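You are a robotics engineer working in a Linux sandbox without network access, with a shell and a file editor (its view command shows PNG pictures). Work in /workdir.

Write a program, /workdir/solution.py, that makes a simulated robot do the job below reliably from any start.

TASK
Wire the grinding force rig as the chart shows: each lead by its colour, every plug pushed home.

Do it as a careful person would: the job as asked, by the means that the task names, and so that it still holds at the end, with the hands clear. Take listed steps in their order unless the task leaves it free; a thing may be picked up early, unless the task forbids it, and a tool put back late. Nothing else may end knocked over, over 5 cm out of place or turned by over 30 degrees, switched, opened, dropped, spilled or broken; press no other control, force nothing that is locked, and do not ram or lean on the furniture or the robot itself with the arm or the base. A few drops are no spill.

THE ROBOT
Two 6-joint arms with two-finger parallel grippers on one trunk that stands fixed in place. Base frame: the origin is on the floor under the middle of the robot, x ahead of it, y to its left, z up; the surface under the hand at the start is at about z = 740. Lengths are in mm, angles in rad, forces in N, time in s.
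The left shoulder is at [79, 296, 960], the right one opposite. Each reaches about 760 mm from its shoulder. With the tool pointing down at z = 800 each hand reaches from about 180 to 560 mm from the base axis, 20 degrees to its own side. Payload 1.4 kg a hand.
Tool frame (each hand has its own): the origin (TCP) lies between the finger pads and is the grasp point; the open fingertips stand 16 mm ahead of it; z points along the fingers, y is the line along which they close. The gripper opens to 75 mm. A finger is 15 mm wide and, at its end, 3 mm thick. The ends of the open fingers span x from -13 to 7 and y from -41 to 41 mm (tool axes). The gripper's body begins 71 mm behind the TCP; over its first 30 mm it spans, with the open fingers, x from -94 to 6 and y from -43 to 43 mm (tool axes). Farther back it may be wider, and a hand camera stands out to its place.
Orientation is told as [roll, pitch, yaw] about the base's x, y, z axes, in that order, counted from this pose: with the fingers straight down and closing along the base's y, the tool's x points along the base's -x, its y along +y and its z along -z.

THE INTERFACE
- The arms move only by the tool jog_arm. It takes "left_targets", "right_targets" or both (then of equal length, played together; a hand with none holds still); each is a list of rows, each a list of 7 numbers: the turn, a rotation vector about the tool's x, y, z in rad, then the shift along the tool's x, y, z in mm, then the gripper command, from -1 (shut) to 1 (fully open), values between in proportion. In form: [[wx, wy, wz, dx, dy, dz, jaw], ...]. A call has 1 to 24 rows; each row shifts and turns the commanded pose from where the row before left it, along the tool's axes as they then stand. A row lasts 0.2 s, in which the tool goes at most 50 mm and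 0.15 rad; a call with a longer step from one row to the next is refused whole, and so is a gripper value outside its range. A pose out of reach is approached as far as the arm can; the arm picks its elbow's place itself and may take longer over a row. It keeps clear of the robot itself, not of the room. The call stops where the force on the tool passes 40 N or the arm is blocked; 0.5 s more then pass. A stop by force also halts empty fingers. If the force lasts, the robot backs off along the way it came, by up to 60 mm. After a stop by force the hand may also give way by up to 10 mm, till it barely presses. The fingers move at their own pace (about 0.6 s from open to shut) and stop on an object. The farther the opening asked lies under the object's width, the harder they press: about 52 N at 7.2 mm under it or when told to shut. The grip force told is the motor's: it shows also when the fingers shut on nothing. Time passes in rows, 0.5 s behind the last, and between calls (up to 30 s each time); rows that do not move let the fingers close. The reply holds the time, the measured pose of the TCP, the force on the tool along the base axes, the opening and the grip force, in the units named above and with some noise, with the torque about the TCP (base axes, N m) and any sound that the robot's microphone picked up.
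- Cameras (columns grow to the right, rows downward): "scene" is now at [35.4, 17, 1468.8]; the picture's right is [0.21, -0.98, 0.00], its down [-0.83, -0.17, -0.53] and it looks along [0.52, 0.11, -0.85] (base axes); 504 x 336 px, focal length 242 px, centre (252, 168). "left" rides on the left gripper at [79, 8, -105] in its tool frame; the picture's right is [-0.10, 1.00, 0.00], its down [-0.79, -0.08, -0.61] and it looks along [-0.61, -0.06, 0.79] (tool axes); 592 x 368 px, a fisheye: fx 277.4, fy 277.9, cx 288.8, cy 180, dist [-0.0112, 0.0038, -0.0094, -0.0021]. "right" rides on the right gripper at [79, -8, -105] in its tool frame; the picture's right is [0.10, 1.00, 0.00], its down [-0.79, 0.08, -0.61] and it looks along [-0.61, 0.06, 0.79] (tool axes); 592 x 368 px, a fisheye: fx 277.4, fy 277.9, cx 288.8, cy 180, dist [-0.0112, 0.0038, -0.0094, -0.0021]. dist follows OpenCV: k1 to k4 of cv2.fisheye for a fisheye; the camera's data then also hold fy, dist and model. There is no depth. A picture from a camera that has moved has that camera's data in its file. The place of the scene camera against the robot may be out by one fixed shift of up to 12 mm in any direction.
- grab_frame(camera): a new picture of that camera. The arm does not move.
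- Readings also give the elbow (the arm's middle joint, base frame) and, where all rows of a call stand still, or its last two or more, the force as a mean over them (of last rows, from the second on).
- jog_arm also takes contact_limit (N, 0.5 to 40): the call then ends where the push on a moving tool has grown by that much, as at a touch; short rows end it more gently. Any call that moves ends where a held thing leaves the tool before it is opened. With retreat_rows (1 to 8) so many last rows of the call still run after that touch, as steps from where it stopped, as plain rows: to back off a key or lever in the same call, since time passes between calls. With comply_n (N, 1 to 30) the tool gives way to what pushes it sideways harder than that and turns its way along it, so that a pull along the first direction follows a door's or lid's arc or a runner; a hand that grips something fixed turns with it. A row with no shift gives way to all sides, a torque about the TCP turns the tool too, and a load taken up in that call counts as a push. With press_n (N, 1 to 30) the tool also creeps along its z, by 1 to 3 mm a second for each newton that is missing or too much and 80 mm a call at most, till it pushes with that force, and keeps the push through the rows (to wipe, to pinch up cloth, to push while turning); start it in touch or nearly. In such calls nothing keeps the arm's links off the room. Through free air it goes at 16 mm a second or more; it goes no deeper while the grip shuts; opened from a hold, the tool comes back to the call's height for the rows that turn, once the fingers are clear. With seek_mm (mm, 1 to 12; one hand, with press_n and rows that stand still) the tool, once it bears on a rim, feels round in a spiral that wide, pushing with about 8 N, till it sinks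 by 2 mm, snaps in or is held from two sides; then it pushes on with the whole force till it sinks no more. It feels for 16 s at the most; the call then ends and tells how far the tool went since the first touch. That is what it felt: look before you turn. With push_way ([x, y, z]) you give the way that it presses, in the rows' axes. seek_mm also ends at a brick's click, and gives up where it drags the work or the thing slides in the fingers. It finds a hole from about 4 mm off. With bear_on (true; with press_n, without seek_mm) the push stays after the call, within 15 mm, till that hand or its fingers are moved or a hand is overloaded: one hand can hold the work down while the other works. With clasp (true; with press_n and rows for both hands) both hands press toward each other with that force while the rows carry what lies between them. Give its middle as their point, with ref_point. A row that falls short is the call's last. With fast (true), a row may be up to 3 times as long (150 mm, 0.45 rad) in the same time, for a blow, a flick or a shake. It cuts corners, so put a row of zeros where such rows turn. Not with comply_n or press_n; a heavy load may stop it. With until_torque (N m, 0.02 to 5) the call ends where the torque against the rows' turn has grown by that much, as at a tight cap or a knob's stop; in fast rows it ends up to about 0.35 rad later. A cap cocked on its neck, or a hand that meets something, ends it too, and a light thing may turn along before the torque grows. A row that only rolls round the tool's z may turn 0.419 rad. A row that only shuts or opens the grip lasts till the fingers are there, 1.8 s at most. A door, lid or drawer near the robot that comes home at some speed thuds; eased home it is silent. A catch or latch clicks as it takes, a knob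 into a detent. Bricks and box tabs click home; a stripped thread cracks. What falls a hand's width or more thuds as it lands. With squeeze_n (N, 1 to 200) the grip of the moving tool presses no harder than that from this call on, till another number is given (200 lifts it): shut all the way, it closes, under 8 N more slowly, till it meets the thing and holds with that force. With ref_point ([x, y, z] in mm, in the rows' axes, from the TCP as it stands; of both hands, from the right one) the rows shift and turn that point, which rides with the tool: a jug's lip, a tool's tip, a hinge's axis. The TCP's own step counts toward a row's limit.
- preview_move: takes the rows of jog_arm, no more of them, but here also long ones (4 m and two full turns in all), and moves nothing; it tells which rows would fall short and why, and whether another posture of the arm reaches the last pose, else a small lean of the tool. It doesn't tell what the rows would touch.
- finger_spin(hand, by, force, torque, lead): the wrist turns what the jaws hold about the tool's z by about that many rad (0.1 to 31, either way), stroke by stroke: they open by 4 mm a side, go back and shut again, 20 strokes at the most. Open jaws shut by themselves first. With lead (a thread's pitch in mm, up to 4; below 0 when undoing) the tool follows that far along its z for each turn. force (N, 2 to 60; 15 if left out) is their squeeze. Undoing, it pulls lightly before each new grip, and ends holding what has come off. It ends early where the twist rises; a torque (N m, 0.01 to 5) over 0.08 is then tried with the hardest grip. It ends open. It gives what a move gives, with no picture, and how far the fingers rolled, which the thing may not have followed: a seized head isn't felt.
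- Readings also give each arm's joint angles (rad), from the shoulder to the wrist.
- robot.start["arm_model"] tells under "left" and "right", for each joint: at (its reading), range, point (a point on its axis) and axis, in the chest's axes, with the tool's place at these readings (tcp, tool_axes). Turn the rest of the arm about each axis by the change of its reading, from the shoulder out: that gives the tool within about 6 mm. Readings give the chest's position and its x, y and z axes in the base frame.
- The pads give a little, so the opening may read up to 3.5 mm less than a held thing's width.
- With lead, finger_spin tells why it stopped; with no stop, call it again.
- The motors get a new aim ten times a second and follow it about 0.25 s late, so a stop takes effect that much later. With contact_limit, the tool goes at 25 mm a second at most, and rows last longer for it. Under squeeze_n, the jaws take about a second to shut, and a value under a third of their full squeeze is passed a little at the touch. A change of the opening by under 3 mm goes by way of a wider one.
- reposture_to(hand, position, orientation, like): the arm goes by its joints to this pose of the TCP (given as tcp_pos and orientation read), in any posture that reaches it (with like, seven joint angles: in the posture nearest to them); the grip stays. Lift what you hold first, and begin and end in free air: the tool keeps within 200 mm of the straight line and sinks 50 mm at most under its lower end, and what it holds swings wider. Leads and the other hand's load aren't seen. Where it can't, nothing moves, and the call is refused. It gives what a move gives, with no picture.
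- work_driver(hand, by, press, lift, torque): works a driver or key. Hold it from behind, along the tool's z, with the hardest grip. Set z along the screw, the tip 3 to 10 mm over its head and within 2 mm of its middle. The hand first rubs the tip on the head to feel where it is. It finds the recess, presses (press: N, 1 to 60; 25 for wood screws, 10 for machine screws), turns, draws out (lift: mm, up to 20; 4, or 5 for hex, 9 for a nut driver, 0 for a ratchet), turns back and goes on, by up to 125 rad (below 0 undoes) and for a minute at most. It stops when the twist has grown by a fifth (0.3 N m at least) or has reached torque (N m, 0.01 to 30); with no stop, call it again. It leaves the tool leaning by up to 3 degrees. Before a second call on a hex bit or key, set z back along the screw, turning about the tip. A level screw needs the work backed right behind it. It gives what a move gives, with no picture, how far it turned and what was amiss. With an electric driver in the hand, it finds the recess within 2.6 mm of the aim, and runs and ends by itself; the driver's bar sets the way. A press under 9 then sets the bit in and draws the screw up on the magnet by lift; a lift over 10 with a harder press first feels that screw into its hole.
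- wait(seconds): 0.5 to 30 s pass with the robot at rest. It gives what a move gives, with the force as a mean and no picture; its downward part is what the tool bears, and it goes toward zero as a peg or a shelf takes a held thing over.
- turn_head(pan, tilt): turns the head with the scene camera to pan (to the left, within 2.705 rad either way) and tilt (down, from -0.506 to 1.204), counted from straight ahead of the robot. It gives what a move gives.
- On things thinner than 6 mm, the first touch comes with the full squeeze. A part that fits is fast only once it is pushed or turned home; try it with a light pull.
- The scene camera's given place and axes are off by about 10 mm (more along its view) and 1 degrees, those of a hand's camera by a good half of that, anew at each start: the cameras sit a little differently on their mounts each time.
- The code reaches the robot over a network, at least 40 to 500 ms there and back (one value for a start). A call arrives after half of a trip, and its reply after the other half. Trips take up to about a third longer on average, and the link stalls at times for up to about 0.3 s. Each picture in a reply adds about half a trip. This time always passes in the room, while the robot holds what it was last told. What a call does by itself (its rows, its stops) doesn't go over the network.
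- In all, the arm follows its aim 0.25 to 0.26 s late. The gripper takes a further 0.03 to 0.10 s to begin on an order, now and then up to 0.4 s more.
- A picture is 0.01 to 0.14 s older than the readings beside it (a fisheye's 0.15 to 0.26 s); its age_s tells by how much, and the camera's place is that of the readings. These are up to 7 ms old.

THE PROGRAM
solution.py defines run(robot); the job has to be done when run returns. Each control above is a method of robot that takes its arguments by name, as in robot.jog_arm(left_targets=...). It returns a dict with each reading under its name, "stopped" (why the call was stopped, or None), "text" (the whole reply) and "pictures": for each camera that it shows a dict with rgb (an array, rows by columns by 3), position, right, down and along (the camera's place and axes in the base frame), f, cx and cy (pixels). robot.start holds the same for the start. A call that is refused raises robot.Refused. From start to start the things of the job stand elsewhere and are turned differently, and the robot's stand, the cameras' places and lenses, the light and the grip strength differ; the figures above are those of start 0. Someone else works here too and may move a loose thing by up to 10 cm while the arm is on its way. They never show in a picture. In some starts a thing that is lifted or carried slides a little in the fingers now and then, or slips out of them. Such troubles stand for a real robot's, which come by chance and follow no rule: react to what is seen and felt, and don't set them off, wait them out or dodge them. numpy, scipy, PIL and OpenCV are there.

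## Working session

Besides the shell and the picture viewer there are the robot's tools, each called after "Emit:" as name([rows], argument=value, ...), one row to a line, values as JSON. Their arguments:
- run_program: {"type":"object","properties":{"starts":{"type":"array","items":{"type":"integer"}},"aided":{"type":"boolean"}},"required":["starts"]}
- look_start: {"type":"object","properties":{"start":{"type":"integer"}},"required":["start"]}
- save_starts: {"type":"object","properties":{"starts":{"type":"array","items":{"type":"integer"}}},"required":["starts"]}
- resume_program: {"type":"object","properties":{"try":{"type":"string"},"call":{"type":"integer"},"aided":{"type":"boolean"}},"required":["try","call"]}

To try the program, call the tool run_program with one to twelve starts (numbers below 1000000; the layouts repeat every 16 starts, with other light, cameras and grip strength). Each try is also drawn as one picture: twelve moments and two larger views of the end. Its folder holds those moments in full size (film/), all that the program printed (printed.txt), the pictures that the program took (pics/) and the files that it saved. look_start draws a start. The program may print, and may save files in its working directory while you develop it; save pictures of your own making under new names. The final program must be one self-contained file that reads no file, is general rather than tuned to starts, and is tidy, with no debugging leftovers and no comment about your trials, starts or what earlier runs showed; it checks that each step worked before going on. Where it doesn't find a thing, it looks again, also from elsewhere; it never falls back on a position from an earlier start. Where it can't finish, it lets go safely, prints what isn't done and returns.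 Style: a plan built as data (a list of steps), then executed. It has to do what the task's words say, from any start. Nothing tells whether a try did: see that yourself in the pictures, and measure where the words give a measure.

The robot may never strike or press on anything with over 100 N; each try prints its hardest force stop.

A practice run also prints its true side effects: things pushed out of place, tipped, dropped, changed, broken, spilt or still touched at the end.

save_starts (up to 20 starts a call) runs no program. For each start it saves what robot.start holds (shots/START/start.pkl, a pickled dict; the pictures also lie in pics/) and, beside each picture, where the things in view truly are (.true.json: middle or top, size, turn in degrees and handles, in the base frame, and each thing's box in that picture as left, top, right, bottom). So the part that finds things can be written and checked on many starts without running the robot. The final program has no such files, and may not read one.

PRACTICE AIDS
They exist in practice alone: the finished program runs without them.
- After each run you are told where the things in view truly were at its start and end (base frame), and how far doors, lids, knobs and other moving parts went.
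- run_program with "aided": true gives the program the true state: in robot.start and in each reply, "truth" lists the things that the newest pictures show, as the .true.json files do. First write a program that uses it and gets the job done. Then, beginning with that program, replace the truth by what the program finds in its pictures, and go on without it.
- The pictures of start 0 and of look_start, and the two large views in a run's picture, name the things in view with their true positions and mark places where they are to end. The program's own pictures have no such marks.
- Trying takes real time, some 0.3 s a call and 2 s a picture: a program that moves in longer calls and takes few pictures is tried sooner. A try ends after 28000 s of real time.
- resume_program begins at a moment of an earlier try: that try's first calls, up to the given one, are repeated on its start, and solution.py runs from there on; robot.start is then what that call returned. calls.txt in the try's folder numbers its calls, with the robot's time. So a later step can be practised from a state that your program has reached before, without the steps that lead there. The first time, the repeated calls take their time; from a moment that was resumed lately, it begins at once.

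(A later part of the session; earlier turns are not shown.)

```bash
cd /workdir && cat src/p2_view.py src/p3_rings.py src/p4_rig.py
```

```text
# ---------------------------------------------------------------- cameras

def camera_axes(picture):
    return Rotation.from_matrix(np.array([picture[k] for k in ("right", "down", "along")]).T).as_matrix()


def white_balanced(rgb):
    """The picture without its colour cast, taking the bench and the wall for grey."""
    pixels = rgb[::3, ::3].reshape(-1, 3)
    pixels = pixels[(pixels.min(1) > 35) & (pixels.max(1) < 235) & (pixels.max(1) < 1.5 * pixels.min(1))]
    if not len(pixels):
        return rgb
    return rgb / np.median(pixels / pixels.mean(1, keepdims=True), 0)


class View:
    """A picture with its lens and, for a hand camera, the joints that it was taken at."""

    def __init__(self, picture, arm=None, q=None, slack=None):
        self.rgb = white_balanced(np.asarray(picture["rgb"], np.float32))
        self.focal = np.array([picture["f"], picture.get("fy", picture["f"])])
        self.centre = np.array([picture["cx"], picture["cy"]])
        self.dist = picture.get("dist")
        self.arm, self.q, self.slack = arm, q, slack
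        self.place, self.axes = np.array(picture["position"], float), camera_axes(picture)
        self.opening = arm.width if arm else None
        self.update()

    def update(self):
        if self.arm:
            self.place, self.axes = self.arm.camera_pose(self.q, self.slack, self.arm.errors)

    def stretch(self, angle):
        return 1 + sum(k * angle ** (2 * n + 2) for n, k in enumerate(self.dist))

    def lens(self, points):
        """Pixels of points given in the camera's own axes."""
        if self.dist is None:
            return points[..., :2] / points[..., 2:] * self.focal + self.centre
        side = np.linalg.norm(points[..., :2], axis=-1, keepdims=True) + 1e-9
        angle = np.minimum(np.arctan2(side, points[..., 2:]), 1.4)
        return points[..., :2] / side * angle * self.stretch(angle) * self.focal + self.centre

    def pixels(self, points):
        return self.lens((points - self.place) @ self.axes)

    def rays(self, pixels):
        """Unit directions of pixels in the base frame."""
        xy = (pixels - self.centre) / self.focal
        if self.dist is None:
            return unit(np.concatenate([xy, np.ones_like(xy[..., :1])], -1)) @ self.axes.T
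        angle = bent = np.linalg.norm(xy, axis=-1, keepdims=True)
        for _ in range(8):
            angle = bent / self.stretch(angle)
        return np.concatenate([unit(xy) * np.sin(angle), np.cos(angle)], -1) @ self.axes.T

    def on_plane(self, pixels, point, normal):
        rays = self.rays(pixels)
        return self.place + rays * ((point - self.place) @ normal / (rays @ normal))[..., None]

    def shows(self, points, margin=4):
        pixels = self.pixels(points)
        inside = ((pixels > margin) & (pixels < np.array(self.rgb.shape[1::-1]) - 1 - margin)).all(-1)
        return inside & (unit(points - self.place) @ self.axes[:, 2] > 0.55)

    def sample(self, points, image=None):
        """The picture's (or a same-sized image's) values at a two-dimensional array of points."""
        pixels = self.pixels(points).astype(np.float32)
        return cv2.remap(self.rgb if image is None else image, pixels[..., 0], pixels[..., 1], cv2.INTER_LINEAR)


def plane_grid(origin, across, down, columns, rows):
    return origin + columns[None, :, None] * across + rows[:, None, None] * down


def outline(pixels, corner, shape, fine=4):
    """Soft mask of the pixels' convex hull, in a window of this shape that begins at corner."""
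    mask = np.zeros((shape[0] * fine, shape[1] * fine), np.uint8)
    hull = cv2.convexHull(np.round(((pixels - corner + 0.5) * fine - 0.5) * 16).astype(np.int32))
    cv2.fillConvexPoly(mask, hull, 255, cv2.LINE_8, 4)
    return cv2.resize(mask, shape[::-1], interpolation=cv2.INTER_AREA).astype(np.float32) / 255


def peak(scores):
    """Column and row of the highest score, to a fraction of a step."""
    row, column = np.clip(np.unravel_index(scores.argmax(), scores.shape), 1, np.array(scores.shape) - 2)

    def vertex(a, b, c):
        return np.clip((a - c) / (2 * (a - 2 * b + c) - 1e-9), -1, 1)

    return np.array([column + vertex(*scores[row, column - 1:column + 2]),
                     row + vertex(*scores[row - 1:row + 2, column])])


# ---------------------------------------------------------------- finding sockets

Ring = namedtuple("Ring", "pixel device")
CIRCLE = np.linspace(0, 2 * np.pi, 12, endpoint=False)


def ring_colours(view, centres, yaw, scale=1.0):
    """Colours of the hole, the brass and the panel round each centre, on an upright panel facing yaw."""
    spokes = np.cos(CIRCLE)[:, None] * rightward(yaw) + np.sin(CIRCLE)[:, None] * UP
    radii = np.array([0.7, 1.8, 5.5, 6.5, 7.5, 10.8, 12.0]) * scale
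    colours = view.sample(centres[:, None] + (radii[:, None, None] * spokes).reshape(-1, 3))
    colours = colours.reshape(len(centres), len(radii), len(CIRCLE), 3) + 4
    return colours[:, :2].mean((1, 2)), colours[:, 2:5].mean(1), colours[:, 5:].mean(1)


def brassiness(colour):
    red, green, blue = np.moveaxis(colour, -1, 0)
    return np.minimum(red, 2.6 * green - 0.8 * red) - blue


def ring_score(hole, brass, panel):
    """High for a dark hole in a whole, even ring of brass that stands out from its panel."""
    level = brass[..., 0].mean(1)
    whole = np.sort(brassiness(brass), 1)[:, :4].mean(1) / level
    dark = (np.sort(brass[..., 0], 1)[:, :4].mean(1) - hole[:, 0]) / level
    distinct = np.median(brassiness(brass) - brassiness(panel), 1) / level
    return np.minimum(np.minimum(whole, 1.3 * dark), 1.3 * distinct)


def device_of(view, point, yaw):
    """Which device a ring belongs to, by the colour of the panel beside it."""
    beside = plane_grid(point, rightward(yaw), -UP, np.array([-22, -19, -16, 16, 19, 22]), np.arange(-4, 13, 4))
    red, _, blue = np.median(view.sample(beside), (0, 1)) + 4
    brass = ring_colours(view, point[None], yaw)[1][..., 0].mean()
    if red > 2.0 * blue:
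        return "heat probe"
    if blue > 1.35 * red:
        return "amplifier"
    return "force plate" if blue > 0.72 * brass else "logger"


def ring_middle(view, point, yaw, radius=9.5):
    """Pixel of the exact middle of the ring seen about at a point: where it is most symmetric."""
    steps = np.arange(-14, 14.01, 0.5)
    patch = view.sample(plane_grid(point, rightward(yaw), -UP, steps, steps))
    patch = cv2.GaussianBlur(np.dstack([patch[..., 0], 1.5 * brassiness(patch)]), (0, 0), 1.0)
    y, x = np.mgrid[-19:20, -19:20]
    inside = np.hypot(x, y) <= 2 * radius

    def lopsided(shift):
        part = [cv2.getRectSubPix(patch[..., c], (39, 39), (28 + shift[0], 28 + shift[1])) for c in (0, 1)]
        part = np.dstack(part)
        return ((part - part[::-1, ::-1])[inside] ** 2).mean()

    shift = minimize(lopsided, [0, 0], method="Nelder-Mead", bounds=[(-5, 5)] * 2,
                     options={"initial_simplex": [[0, 0], [1, 0], [0, 1]], "xatol": 0.03, "fatol": 1e9}).x / 2
    return view.pixels(point + shift[0] * rightward(yaw) - shift[1] * UP)


def ring_near(view, point, yaw, reach):
    """Pixel of the free ring that lies within reach of a point of its panel, or None."""
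    steps = np.arange(-reach, reach + 0.1)
    centres = plane_grid(point, rightward(yaw), -UP, steps, steps).reshape(-1, 3)
    scores = ring_score(*ring_colours(view, centres, yaw))
    view.ring_score = scores.max() #D
    return ring_middle(view, centres[scores.argmax()], yaw, 6.0) if scores.max() > 0.15 else None


def find_rings(view):
    """Every free socket that a hand camera's picture shows."""
    red = np.log(view.rgb[..., 0] + 12)
    spots = []
    for size in (1.3, 2.2, 3.6):
        dip = cv2.GaussianBlur(red, (0, 0), 2 * size) - cv2.GaussianBlur(red, (0, 0), size)
        spots.append(np.argwhere((dip > 0.025) & (dip == cv2.dilate(dip, np.ones((5, 5)))))[:, ::-1])
    spots = np.vstack(spots).astype(float)
    spots = spots[view.rays(spots)[:, 2] < -0.1]
    centres = view.on_plane(spots, SOCKET_Z * UP, UP)
    centres = centres[np.linalg.norm(centres - view.place, axis=1) < 480]
    if not len(centres):
        return []
    yaws = (-0.4, 0.0, 0.4)
    scores = np.array([np.max([ring_score(*ring_colours(view, centres, yaw, scale)) for scale in (0.86, 1, 1.16)], 0)
                       for yaw in yaws])
    rings, taken = [], []
    for k in np.argsort(-scores.max(0)):
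        if scores[:, k].max() < 0.17:
            break
        if all(np.linalg.norm(centres[k] - other) > 22 for other in taken):
            yaw = yaws[scores[:, k].argmax()]
            taken.append(centres[k])
            rings.append(Ring(ring_middle(view, centres[k], yaw), device_of(view, centres[k], yaw)))
    return rings


def find_fingertips(views):
    """Each open finger's tip: its place in the tool frame and its pixel, the same in all these views."""
    light = np.quantile([np.log(view.rgb.max(2) + 10) for view in views], 0.7, axis=0).astype(np.float32)
    place, axes = views[0].arm.mount
    tips, slack = [], 30
    for side in (-1, 1):
        wedge = np.array([[x, side * (37.5 + y), z] for z, front, thick in FINGER[:2]
                          for x in (5.5, front) for y in (0, thick)])
        pixels = views[0].lens((wedge - place) @ axes)
        left, top = np.round(pixels[0]).astype(int) - [15, 8]
        shape = cv2.GaussianBlur(outline(pixels, [left, top], (27, 31)), (0, 0), 0.9)
        window = light[top - slack:top + 27 + slack, left - slack:left + 31 + slack]
        scores = cv2.matchTemplate(window, -shape, cv2.TM_CCOEFF_NORMED)
        if scores.max() > 0.8:
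            tips.append((wedge[0], pixels[0] + peak(scores) - slack))
    return tips


# ---------------------------------------------------------------- the rig

Sighting = namedtuple("Sighting", "view device offsets pixels")


def on_front(pose, offsets):
    """Points at socket height on the front of a device whose front's middle is at pose = (x, y, yaw)."""
    return np.array([pose[0], pose[1], SOCKET_Z]) + np.multiply.outer(offsets, rightward(pose[2]))


def box_corners(pose, left, right, near, far, low, high):
    return np.array([[pose[0], pose[1], TABLE] + u * rightward(pose[2]) + v * heading(pose[2]) + w * UP
                     for u in (left, right) for v in (near, far) for w in (low, high)])


def hand_points(opening):
    """Points on the edges of the fingers, the gripper's body, the wrist and the camera, in the tool frame."""
    half = opening / 2
    sections = [(z, front, 5.5, half + thick) for z, front, thick in FINGER]
    sections += [(-60, -80, 5.5, max(half + 32, 46)), (-71, -94, 6, 46), (-101, -94, 6, 46), (-170, -80, -10, 35)]
    table = np.array(sections)[::-1]
    points = []
    for z in np.r_[np.linspace(16, -101, 17), -135, -170]:
        front, rear, side = (np.interp(z, table[:, 0], table[:, k]) for k in (1, 2, 3))
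        points += [[x, y, z] for x in np.linspace(front, rear, 5) for y in (-side, 0, side)]
    points += [[x, y, z] for x in (64, 96) for y in (-24, 0, 24) for z in (-125, -90)]
    return np.array(points)


class Rig:
    """Where the devices stand and what is plugged in; their sockets also calibrate the arms."""

    def __init__(self):
        self.poses = {}
        self.plugged = {}

    def socket(self, socket):
        device, label = socket
        return on_front(self.poses[device], RIG[device].sockets[label]), self.poses[device][2]

    def sightings(self, view):
        """The rings of this view, sorted to their sockets."""
        rings, found = find_rings(view), []
        for device, box in RIG.items():
            free = np.array([u for label, u in box.sockets.items() if (device, label) not in self.plugged], float)
            pixels = np.array([ring.pixel for ring in rings if ring.device == device])
            if not len(free) or not len(pixels):
                continue
            spots = view.on_plane(pixels, SOCKET_Z * UP, UP)
            order = np.argsort(-spots[:, 1])
            gaps = np.linalg.norm(np.diff(spots[order], axis=0), axis=1)
            if len(pixels) == len(free) and (abs(gaps / np.diff(free) - 1) < 0.25).all():
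                found.append(Sighting(view, device, free, pixels[order]))
            elif device in self.poses:
                expected = on_front(self.poses[device], free)
                spots = view.on_plane(pixels, expected[0], heading(self.poses[device][2]))
                misses = np.linalg.norm(expected[:, None] - spots, axis=2)
                near = misses.min(1) < 12
                if near.any():
                    found.append(Sighting(view, device, free[near], pixels[misses.argmin(1)[near]]))
        return found

    def place_roughly(self, seen):
        spots = seen.view.on_plane(seen.pixels, SOCKET_Z * UP, UP)
        yaw = self.poses[seen.device][2] if seen.device in self.poses else 0.0
        if len(spots) > 1:
            yaw = np.arctan2(*(spots[-1] - spots[0])[:2] * [1, -1])
        middle = spots.mean(0) - seen.offsets.mean() * rightward(yaw)
        self.poses[seen.device] = np.array([middle[0], middle[1], yaw])

    def calibrate(self, arm, sightings, tips, devices):
        """Fit the arm's errors and the devices' poses to all sightings; return each one's misfit in pixels."""
        joints, slack = np.array([[seen.view.q, seen.view.slack] for seen in sightings]).transpose(1, 0, 2)
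        which = np.concatenate([[k] * len(seen.offsets) for k, seen in enumerate(sightings)])
        pixels = np.vstack([seen.pixels for seen in sightings])
        lens, count = sightings[0].view.lens, len(ERROR_USUAL)
        start = np.array([self.poses[device] for device in devices])

        def unpack(x):
            poses = start + x[count:].reshape(-1, 3) * [50, 50, 0.5]
            return ERROR_USUAL + x[:count] * ERROR_SPREAD, dict(zip(devices, poses))

        def misfit(errors, poses):
            places, axes = arm.camera_pose(joints, slack, errors)
            points = np.vstack([on_front(poses[seen.device], seen.offsets) for seen in sightings])
            return lens(np.einsum("ni,nij->nj", points - places[which], axes[which])) - pixels

        def residuals(x, outlier):
            errors, poses = unpack(x)
            rings = misfit(errors, poses).ravel()
            place, axes = arm.camera_mount(errors)
            fingers = [lens((point - place) @ axes) - pixel for point, pixel in tips]
            return np.r_[rings / 0.3 / (1 + (rings / outlier) ** 2) ** 0.33, np.ravel(fingers) / 0.3, x]

        x = np.r_[(arm.errors - ERROR_USUAL) / ERROR_SPREAD, np.zeros(start.size)]
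        for outlier in (5.0, 0.8):
            x = least_squares(residuals, x, args=(outlier,), max_nfev=25, ftol=1e-4).x
        arm.errors, poses = unpack(x)
        self.poses.update(poses)
        for seen in sightings:
            seen.view.update()
        off = np.linalg.norm(misfit(arm.errors, poses), axis=1)
        return np.array([np.median(off[which == k]) for k in range(len(sightings))])

    def face_probe(self, views):
        """The heat probe has one socket only, so its orange outline has to tell which way it faces."""
        box, (x, y, _) = RIG["heat probe"], self.poses["heat probe"]
        yaws, scores = np.linspace(-0.8, 0.8, 65), 0.0
        for view in views:
            red, green, blue = np.moveaxis(view.rgb + 4, -1, 0)
            orange = (red > 2 * blue) & (red > 1.6 * green) & (green > 0.3 * red)
            hulls = [view.pixels(box_corners((x, y, yaw), -box.width / 2, box.width / 2, 0, box.depth, 0, box.height))
                     for yaw in yaws]
            scores += np.array([(outline(hull, 0, orange.shape, 2) * (orange - 0.3)).sum() for hull in hulls])
        self.poses["heat probe"][2] = yaws[scores.argmax()]

    def misplaced(self, seen):
        """How far these rings are from where their device is thought to stand."""
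        expected = on_front(self.poses[seen.device], seen.offsets)
        rays = seen.view.rays(seen.pixels)
        return np.linalg.norm(np.cross(expected - seen.view.place, rays), axis=1).max()

    def follow(self, sightings, spread=(2.0, 2.0, 0.02)):
        """Bring a device's pose up to date from new sightings of it."""
        before = self.poses[sightings[0].device]

        def residuals(x):
            off = [seen.view.on_plane(seen.pixels, on_front(x, 0.0), heading(x[2])) - on_front(x, seen.offsets)
                   for seen in sightings]
            return np.r_[(np.vstack(off) - x[3] * UP).ravel() / 0.3, (x[:3] - before) / spread, x[3] / 0.9]

        self.poses[sightings[0].device] = least_squares(residuals, np.r_[before, 0]).x[:3]

    def solids(self):
        """Everything to keep clear of, as (pose, left, right, near, far, low, high)."""
        solids = [(pose, -RIG[name].width / 2, RIG[name].width / 2, 0, RIG[name].depth, 0, RIG[name].height)
                  for name, pose in self.poses.items()]
        if "heat probe" in self.poses:
            solids.append((self.poses["heat probe"], -45, 45, 30, 60, 70, 127))
        for device, label in self.plugged:
            offset = RIG[device].sockets[label]
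            solids.append((self.poses[device], offset - 7, offset + 7, -45, 0, 32, 47))
        return solids

    def distance(self, points):
        """How far each point is from the nearest solid or the space under it; below zero inside."""
        nearest = np.full(points.shape[:-1], 1000.0)
        for pose, left, right, near, far, _, high in self.solids():
            local = points - [pose[0], pose[1], TABLE]
            u, v = local @ rightward(pose[2]), local @ heading(pose[2])
            out = np.stack([np.maximum(left - u, u - right), np.maximum(near - v, v - far), local[..., 2] - high], -1)
            nearest = np.minimum(nearest, np.linalg.norm(np.maximum(out, 0), axis=-1) + np.minimum(out.max(-1), 0))
        return nearest

    def hidden(self, view):
        """Mask of the pixels that the solids cover."""
        mask = np.zeros(view.rgb.shape[:2], np.float32)
        shares = np.linspace(0, 1, 5)[:, None, None, None]
        for solid in self.solids():
            corners = box_corners(*solid)
            points = (corners * shares + corners[:, None] * (1 - shares)).reshape(-1, 3)
            points = points[unit(points - view.place) @ view.axes[:, 2] > 0.2]
            if len(points) > 2:
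                cv2.fillConvexPoly(mask, cv2.convexHull(np.round(view.pixels(points)).astype(np.int32)), 1.0)
        return mask
```

```bash
cd /workdir && cat src/p5_leads.py
```

```text
# ---------------------------------------------------------------- finding leads

BARREL_RADIUS, BARREL_HALF, PIN_TIP, BOOT_END = 6.0, 15.0, 25.0, 25.0  # a plug, from its barrel's middle
LYING_Z = TABLE + BARREL_RADIUS
BENCH_EDGE = 210.0
YAWS = np.linspace(-np.pi, np.pi, 48, endpoint=False)
AHEAD = np.array([heading(yaw) for yaw in YAWS])

Plug = namedtuple("Plug", "centre yaw score covered", defaults=[False])


def colour_share(rgb, colour):
    """From 0 to 1: how much of each pixel has this strong colour, whatever the light on it."""
    red, green, blue = np.moveaxis(rgb, -1, 0)
    excess, full = {
        "red": (red - np.maximum(1.5 * green - 0.5 * blue, blue), 0.62),
        "green": (green - np.maximum(red, blue), 0.42),
        "blue": (blue - np.maximum(red, green), 0.42),
        "yellow": (np.minimum(red, 1.3 * green) - blue - np.maximum(green - red, 0), 0.62),
    }[colour]
    return np.clip(excess / (rgb.max(-1) + 12) / full, 0, 1)


def cylinder(centre, axis, radius, start, end):
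    """Points on both rims of a cylinder."""
    side = unit(np.cross(axis, UP + [0.01, 0, 0]))
    angles = np.linspace(0, 2 * np.pi, 20, endpoint=False)[:, None]
    rim = centre + radius * (np.cos(angles) * side + np.sin(angles) * np.cross(side, axis))
    return np.vstack([rim + start * axis, rim + end * axis])


class Bench:
    """A hand camera's picture laid flat on the bench, as a map of each lead's colour."""

    def __init__(self, view, rig, middle, reach, step=1.0):
        self.view, self.step = view, step
        self.corner = np.array([middle[0] - reach, middle[1] - reach, LYING_Z])
        steps = np.arange(0, 2 * reach, step)
        points = plane_grid(self.corner, heading(0), heading(np.pi / 2), steps, steps)
        covered = cv2.dilate(np.maximum(rig.hidden(view), self.fingers()), np.ones((7, 7)))
        self.seen = view.shows(points) & (view.sample(points, covered) < 0.5)
        self.rgb = view.sample(points)
        self.maps = {colour: colour_share(self.rgb, colour) * self.seen for colour in CHART if colour != "white"}
        self.maps["white"] = self.white_share()
        self.hanging = {colour: rig.socket(socket)[0] for socket, colour in rig.plugged.items()}
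        self.covers = {colour: self.cover(colour) for colour in CHART}

    def fingers(self):
        view = self.view
        mask = np.zeros(view.rgb.shape[:2], np.float32)
        place, axes = view.arm.camera_mount(view.arm.errors)
        for side in (-1, 1):
            for parts in (FINGER[:2], FINGER[1:]):
                points = np.array([[x, side * (view.opening / 2 + y), z] for z, front, thick in parts
                                   for x in (5.5, front) for y in (0, thick)])
                cv2.fillConvexPoly(mask, cv2.convexHull(np.round(view.lens((points - place) @ axes)).astype(np.int32)), 1.0)
        return mask

    def white_share(self):
        """White is what is narrow and much lighter than the bench round it."""
        grey, seen = self.rgb.min(-1) + 6, self.seen.astype(np.float32)
        light, weight = (cv2.GaussianBlur(image, (0, 0), 12 / self.step) for image in (grey * seen, seen))
        bench = np.where(self.seen, grey, light / (weight + 1e-6))
        bench = cv2.resize(bench, None, fx=0.5, fy=0.5, interpolation=cv2.INTER_AREA)
        bench = cv2.medianBlur(bench.clip(0, 255).astype(np.uint8), int(22 / self.step) | 1)
        excess = (grey / np.maximum(cv2.resize(bench, grey.shape[::-1]), 25) - 1) * seen
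        top = cv2.dilate(cv2.GaussianBlur(excess, (0, 0), 1.0 / self.step), np.ones((int(7 / self.step) | 1,) * 2))
        return np.clip((excess / np.maximum(top, 0.4) - 0.25) / 0.5, 0, 1)

    def cover(self, colour):
        """Mask of where a lead may be. A plugged one hangs in the air, nearer to the camera than the map has it."""
        _, labels, stats, _ = cv2.connectedComponentsWithStats((self.maps[colour] > 0.5).astype(np.uint8))
        large = stats[:, cv2.CC_STAT_AREA] * self.step ** 2 > (110 if colour == "white" else 20)
        mask = (large[labels] & (labels > 0)).astype(np.uint8)
        heights = np.arange(0, 38 if colour in self.hanging else 1, 3)
        nadir, scales = self.cells(self.view.place), 1 - heights / (self.view.place[2] - LYING_Z)
        return np.max([cv2.warpAffine(mask, np.c_[k * np.eye(2), (1 - k) * nadir], mask.shape) for k in scales], 0)

    def others(self, colour, among=CHART):
        return np.max([self.covers[other] * (other != colour and other in among) for other in CHART], 0)

    def cells(self, points):
        return (points[..., :2] - self.corner[:2]) / self.step

    def at(self, image, points, outside=0):
        """Values of a map at a two-dimensional array of points."""
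        columns, rows = np.moveaxis(self.cells(points).astype(np.float32), -1, 0)
        return cv2.remap(np.asarray(image, np.float32), columns, rows, cv2.INTER_LINEAR, borderValue=outside)

    def silhouette(self, centre, yaw):
        """Outlines, in cells, of the barrel and the boot of a plug that lies there."""
        place = self.view.place
        for shape in ((BARREL_RADIUS, -BARREL_HALF, BARREL_HALF), (3.5, -BOOT_END, -BARREL_HALF)):
            rays = cylinder(centre, heading(yaw), *shape) - place
            yield self.cells(place + rays * (LYING_Z - place[2]) / rays[:, 2:])

    def fit_plug(self, colour, centre, yaw):
        """The plug whose outline fits best near this guess; its score tells how well."""
        half = int(56 / self.step)
        corner = np.round(self.cells(centre)).astype(int) - half
        shape = (2 * half + 1,) * 2
        columns, rows = np.meshgrid(*(np.arange(shape[0], dtype=np.float32) + np.float32(c) for c in corner))
        share, seen = (cv2.remap(image.astype(np.float32), columns, rows, cv2.INTER_NEAREST)
                       for image in (self.maps[colour], self.seen))
        gain = share - 0.1 - 0.4 * seen

        def mask(x):
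            barrel, boot = self.silhouette(centre + [x[0], x[1], 0], yaw + x[2] / 20)
            return np.maximum(outline(barrel, corner, shape), outline(boot, corner, shape))

        x = minimize(lambda x: -(mask(x) * gain).sum(), np.zeros(3), method="Nelder-Mead",
                     options={"initial_simplex": np.vstack([np.zeros(3), 3 * np.eye(3)]), "xatol": 0.1, "fatol": 1e9}).x
        inside = mask(x)
        rim = cv2.dilate(inside, np.ones((int(6 / self.step) * 2 + 1,) * 2)) - inside
        score = (inside * share).sum() / (inside.sum() + 1) - (rim * (share + 0.5 - 0.5 * seen)).sum() / (rim.sum() + 1)
        return Plug(centre + [x[0], x[1], 0], wrap(yaw + x[2] / 20), score)

    def clutter(self, colour, spot, yaw, opening, radius, ahead):
        """Area (mm2) of other cables at a part of a lead, where the fingers would catch them."""
        along, across = np.arange(-16, ahead + 1.0), np.arange(-opening / 2 - 4, opening / 2 + 4.1)
        points = plane_grid(spot, rightward(yaw), heading(yaw), across, along)
        own = self.at(self.maps[colour], points) * (abs(across) > radius + 5.5)
        return (np.maximum(self.at(self.others(colour), points), own) > 0.5).sum()

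    def room(self, taken):
        """Map of the distance to a mask."""
        return np.minimum(cv2.distanceTransform((taken == 0).astype(np.uint8), cv2.DIST_L2, 3), 1000) * self.step

    def headroom(self, colour, spots):
        """For each of a row of spots, how far aside of it the nearest other lead hangs."""
        return self.at(self.room(self.others(colour, self.hanging)), spots[None], 1000)[0]

    def beyond(self, colour, spot, reach):
        """Mask of a lead but for its part within reach of a spot."""
        (rows, columns), (column, row) = np.indices(self.seen.shape), self.cells(spot)
        return (self.maps[colour] > 0.5) & (np.hypot(columns - column, rows - row) * self.step > reach)

    def peaks(self, colour, blur, spacing):
        """Spots where a colour lies thickest, the thickest first."""
        thick = cv2.GaussianBlur(self.maps[colour].astype(np.float32), (0, 0), blur / self.step)
        cells = np.argwhere((thick > 0.42) & (thick == cv2.dilate(thick, np.ones((int(spacing / self.step),) * 2))))
        return [self.corner + np.array([column, row, 0]) * self.step
                for row, column in sorted(cells, key=lambda cell: -thick[tuple(cell)])]

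    def round_about(self, colour, spot, forward, sideways):
        """Mean of a colour over a pattern of points, for each of the pattern's turns about a spot."""
        spokes = [AHEAD * f + np.cross(AHEAD, UP) * s for f in forward for s in sideways]
        return self.at(self.maps[colour], spot + np.stack(spokes, 1)).mean(1)

    def cable(self, colour, spot, yaw):
        """A cable's course from a spot on, followed in steps of 6 mm and across short gaps."""
        course, lost = [spot], 0
        while lost < 6 and len(course) < 75:
            fits = self.round_about(colour, course[-1], (4, 8, 12), (-1.5, 0, 1.5)) - 0.25 * wrap(YAWS - yaw) ** 2
            yaw = YAWS[fits.argmax()]
            course.append(course[-1] + 6 * heading(yaw))
            lost = 0 if fits.max() > 0.3 else lost + 1
        return np.array(course[:len(course) - lost])

    def tail(self, colour, plug):
        """The cable's course from a plug on."""
        return self.cable(colour, plug.centre - BOOT_END * heading(plug.yaw), plug.yaw + np.pi)

    def courses(self, colour):
        """The stretches of a lead's cable that are in view."""
        found = []
        for spot in self.peaks(colour, 2.0, 20)[:20]:
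            if spot[0] > BENCH_EDGE and all(apart(course, spot).min() > 10 for course in found):
                yaw = YAWS[self.round_about(colour, spot, (-12, -6, 6, 12), (-1, 1)).argmax()]
                found.append(np.vstack([self.cable(colour, spot, yaw + np.pi)[:0:-1], self.cable(colour, spot, yaw)]))
        return [course for course in found if len(course) > 10]

    def plugs(self, colour):
        """The loose plugs of a colour, the clearest first."""
        found = []
        for spot in self.peaks(colour, 5.5, 25)[:6]:
            fits = (self.round_about(colour, spot, (-12, -6, 6, 12), (-3, 3))
                    + self.round_about(colour, spot, (-25, -30, -35, -40), (-1, 1))
                    - self.round_about(colour, spot, (32, 37, 42), (-1, 1))
                    - self.round_about(colour, spot, (-8, 0, 8), (-12, 12)))
            plug = self.fit_plug(colour, spot, YAWS[fits.argmax()])
            onward = self.round_about(colour, plug.centre + 15 * heading(plug.yaw), (15, 19, 23), (0,))
            top = plane_grid(plug.centre, rightward(plug.yaw), heading(plug.yaw), np.arange(-4, 5), np.arange(-20, 12))
            plug = plug._replace(score=plug.score - 0.2 * onward[abs(wrap(YAWS - plug.yaw)) < 1].max(),
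                                 covered=self.at(self.others(colour), top).mean() > 0.06)
            new = all(apart(plug.centre, other.centre) > 14 for other in found)
            by_own_socket = colour in self.hanging and apart(plug.centre, self.hanging[colour]) < 90
            if new and plug.score > (0.58 if by_own_socket else 0.42) and plug.centre[0] > BENCH_EDGE:
                found.append(plug)
        return sorted(found, key=lambda plug: -plug.score)

    def shows(self, spot):
        steps = np.arange(-30, 31, 10)
        return self.at(self.seen, plane_grid(spot, heading(0), rightward(0), steps, steps)).mean() > 0.95


class Hold(namedtuple("Hold", "centre pitch")):
    """A plug in the fingers: its barrel's middle in the tool frame, and the hand's pitch at which it is level."""

    @property
    def axis(self):
        return attitude(0, self.pitch)[0]

    @property
    def tip(self):
        return self.centre + PIN_TIP * self.axis

    def pose(self, tip, yaw, roll=0.0, nod=0.0):
        rot = attitude(yaw, self.pitch + nod, roll)
        return tip - rot @ self.tip, rot

    def as_seen(self, view):
        """The hold that this picture shows: from the top of the barrel's front rim and the bottom of its rear rim."""
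        place, axes = view.arm.camera_mount(view.arm.errors)
        upward, shifts = attitude(0, self.pitch)[2], np.arange(-7, 7.01, 0.25)

        def edge(along, radius, angles):
            spokes = np.cos(angles)[:, None] * upward + np.sin(angles)[:, None] * [0, 1, 0]
            centres = self.centre + along * self.axis + shifts[:, None, None] * upward - place
            inner, outer = (np.log(view.sample(view.place + (centres + r * spokes) @ axes @ view.axes.T) + 15)
                            for r in (radius - 0.8, radius + 0.8))
            contrast = np.linalg.norm(2 * (inner - outer) - (inner - outer).mean(-1, keepdims=True), axis=-1)
            return np.sort(contrast, 1)[:, :len(angles) * 2 // 3].mean(1) - 0.003 * shifts ** 2

        sector = np.linspace(0.3, 1.1, 8)
        scores = (edge(BARREL_HALF, BARREL_RADIUS, np.linspace(-0.9, 0.9, 13))[:, None]
                  + edge(-BARREL_HALF, BARREL_RADIUS + 1, np.pi + np.r_[-sector, sector])
                  - 0.012 * (shifts[:, None] - shifts) ** 2)
        front, rear = shifts[list(np.unravel_index(scores.argmax(), scores.shape))]
        print('   hold', front, rear, round(scores.max(), 2)) #D
        if scores.max() < 0.22:
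            raise Trouble("the plug does not sit in the fingers")
        return Hold(self.centre + (front + rear) / 2 * upward, self.pitch - np.arctan2(front - rear, 2 * BARREL_HALF))


def seated(view, point, yaw, colour):
    """Whether this picture shows a plug of this colour in the socket at that point."""
    barrel = view.sample(plane_grid(point, rightward(yaw), -heading(yaw), np.arange(-8, 9), np.arange(8, 28, 2)))
    if colour == "white":
        share = (barrel.min(-1) > 0.75 * barrel.max(-1)) & (barrel.min(-1) > 0.8 * np.median(view.rgb))
    else:
        share = colour_share(barrel, colour) > 0.4
    ring = ring_near(view, point, yaw, 4) #D
    print('   seated', colour, round(share.mean(), 2), round(view.ring_score, 2)) #D
    return share.mean() > 0.25 and ring_near(view, point, yaw, 4) is None
```

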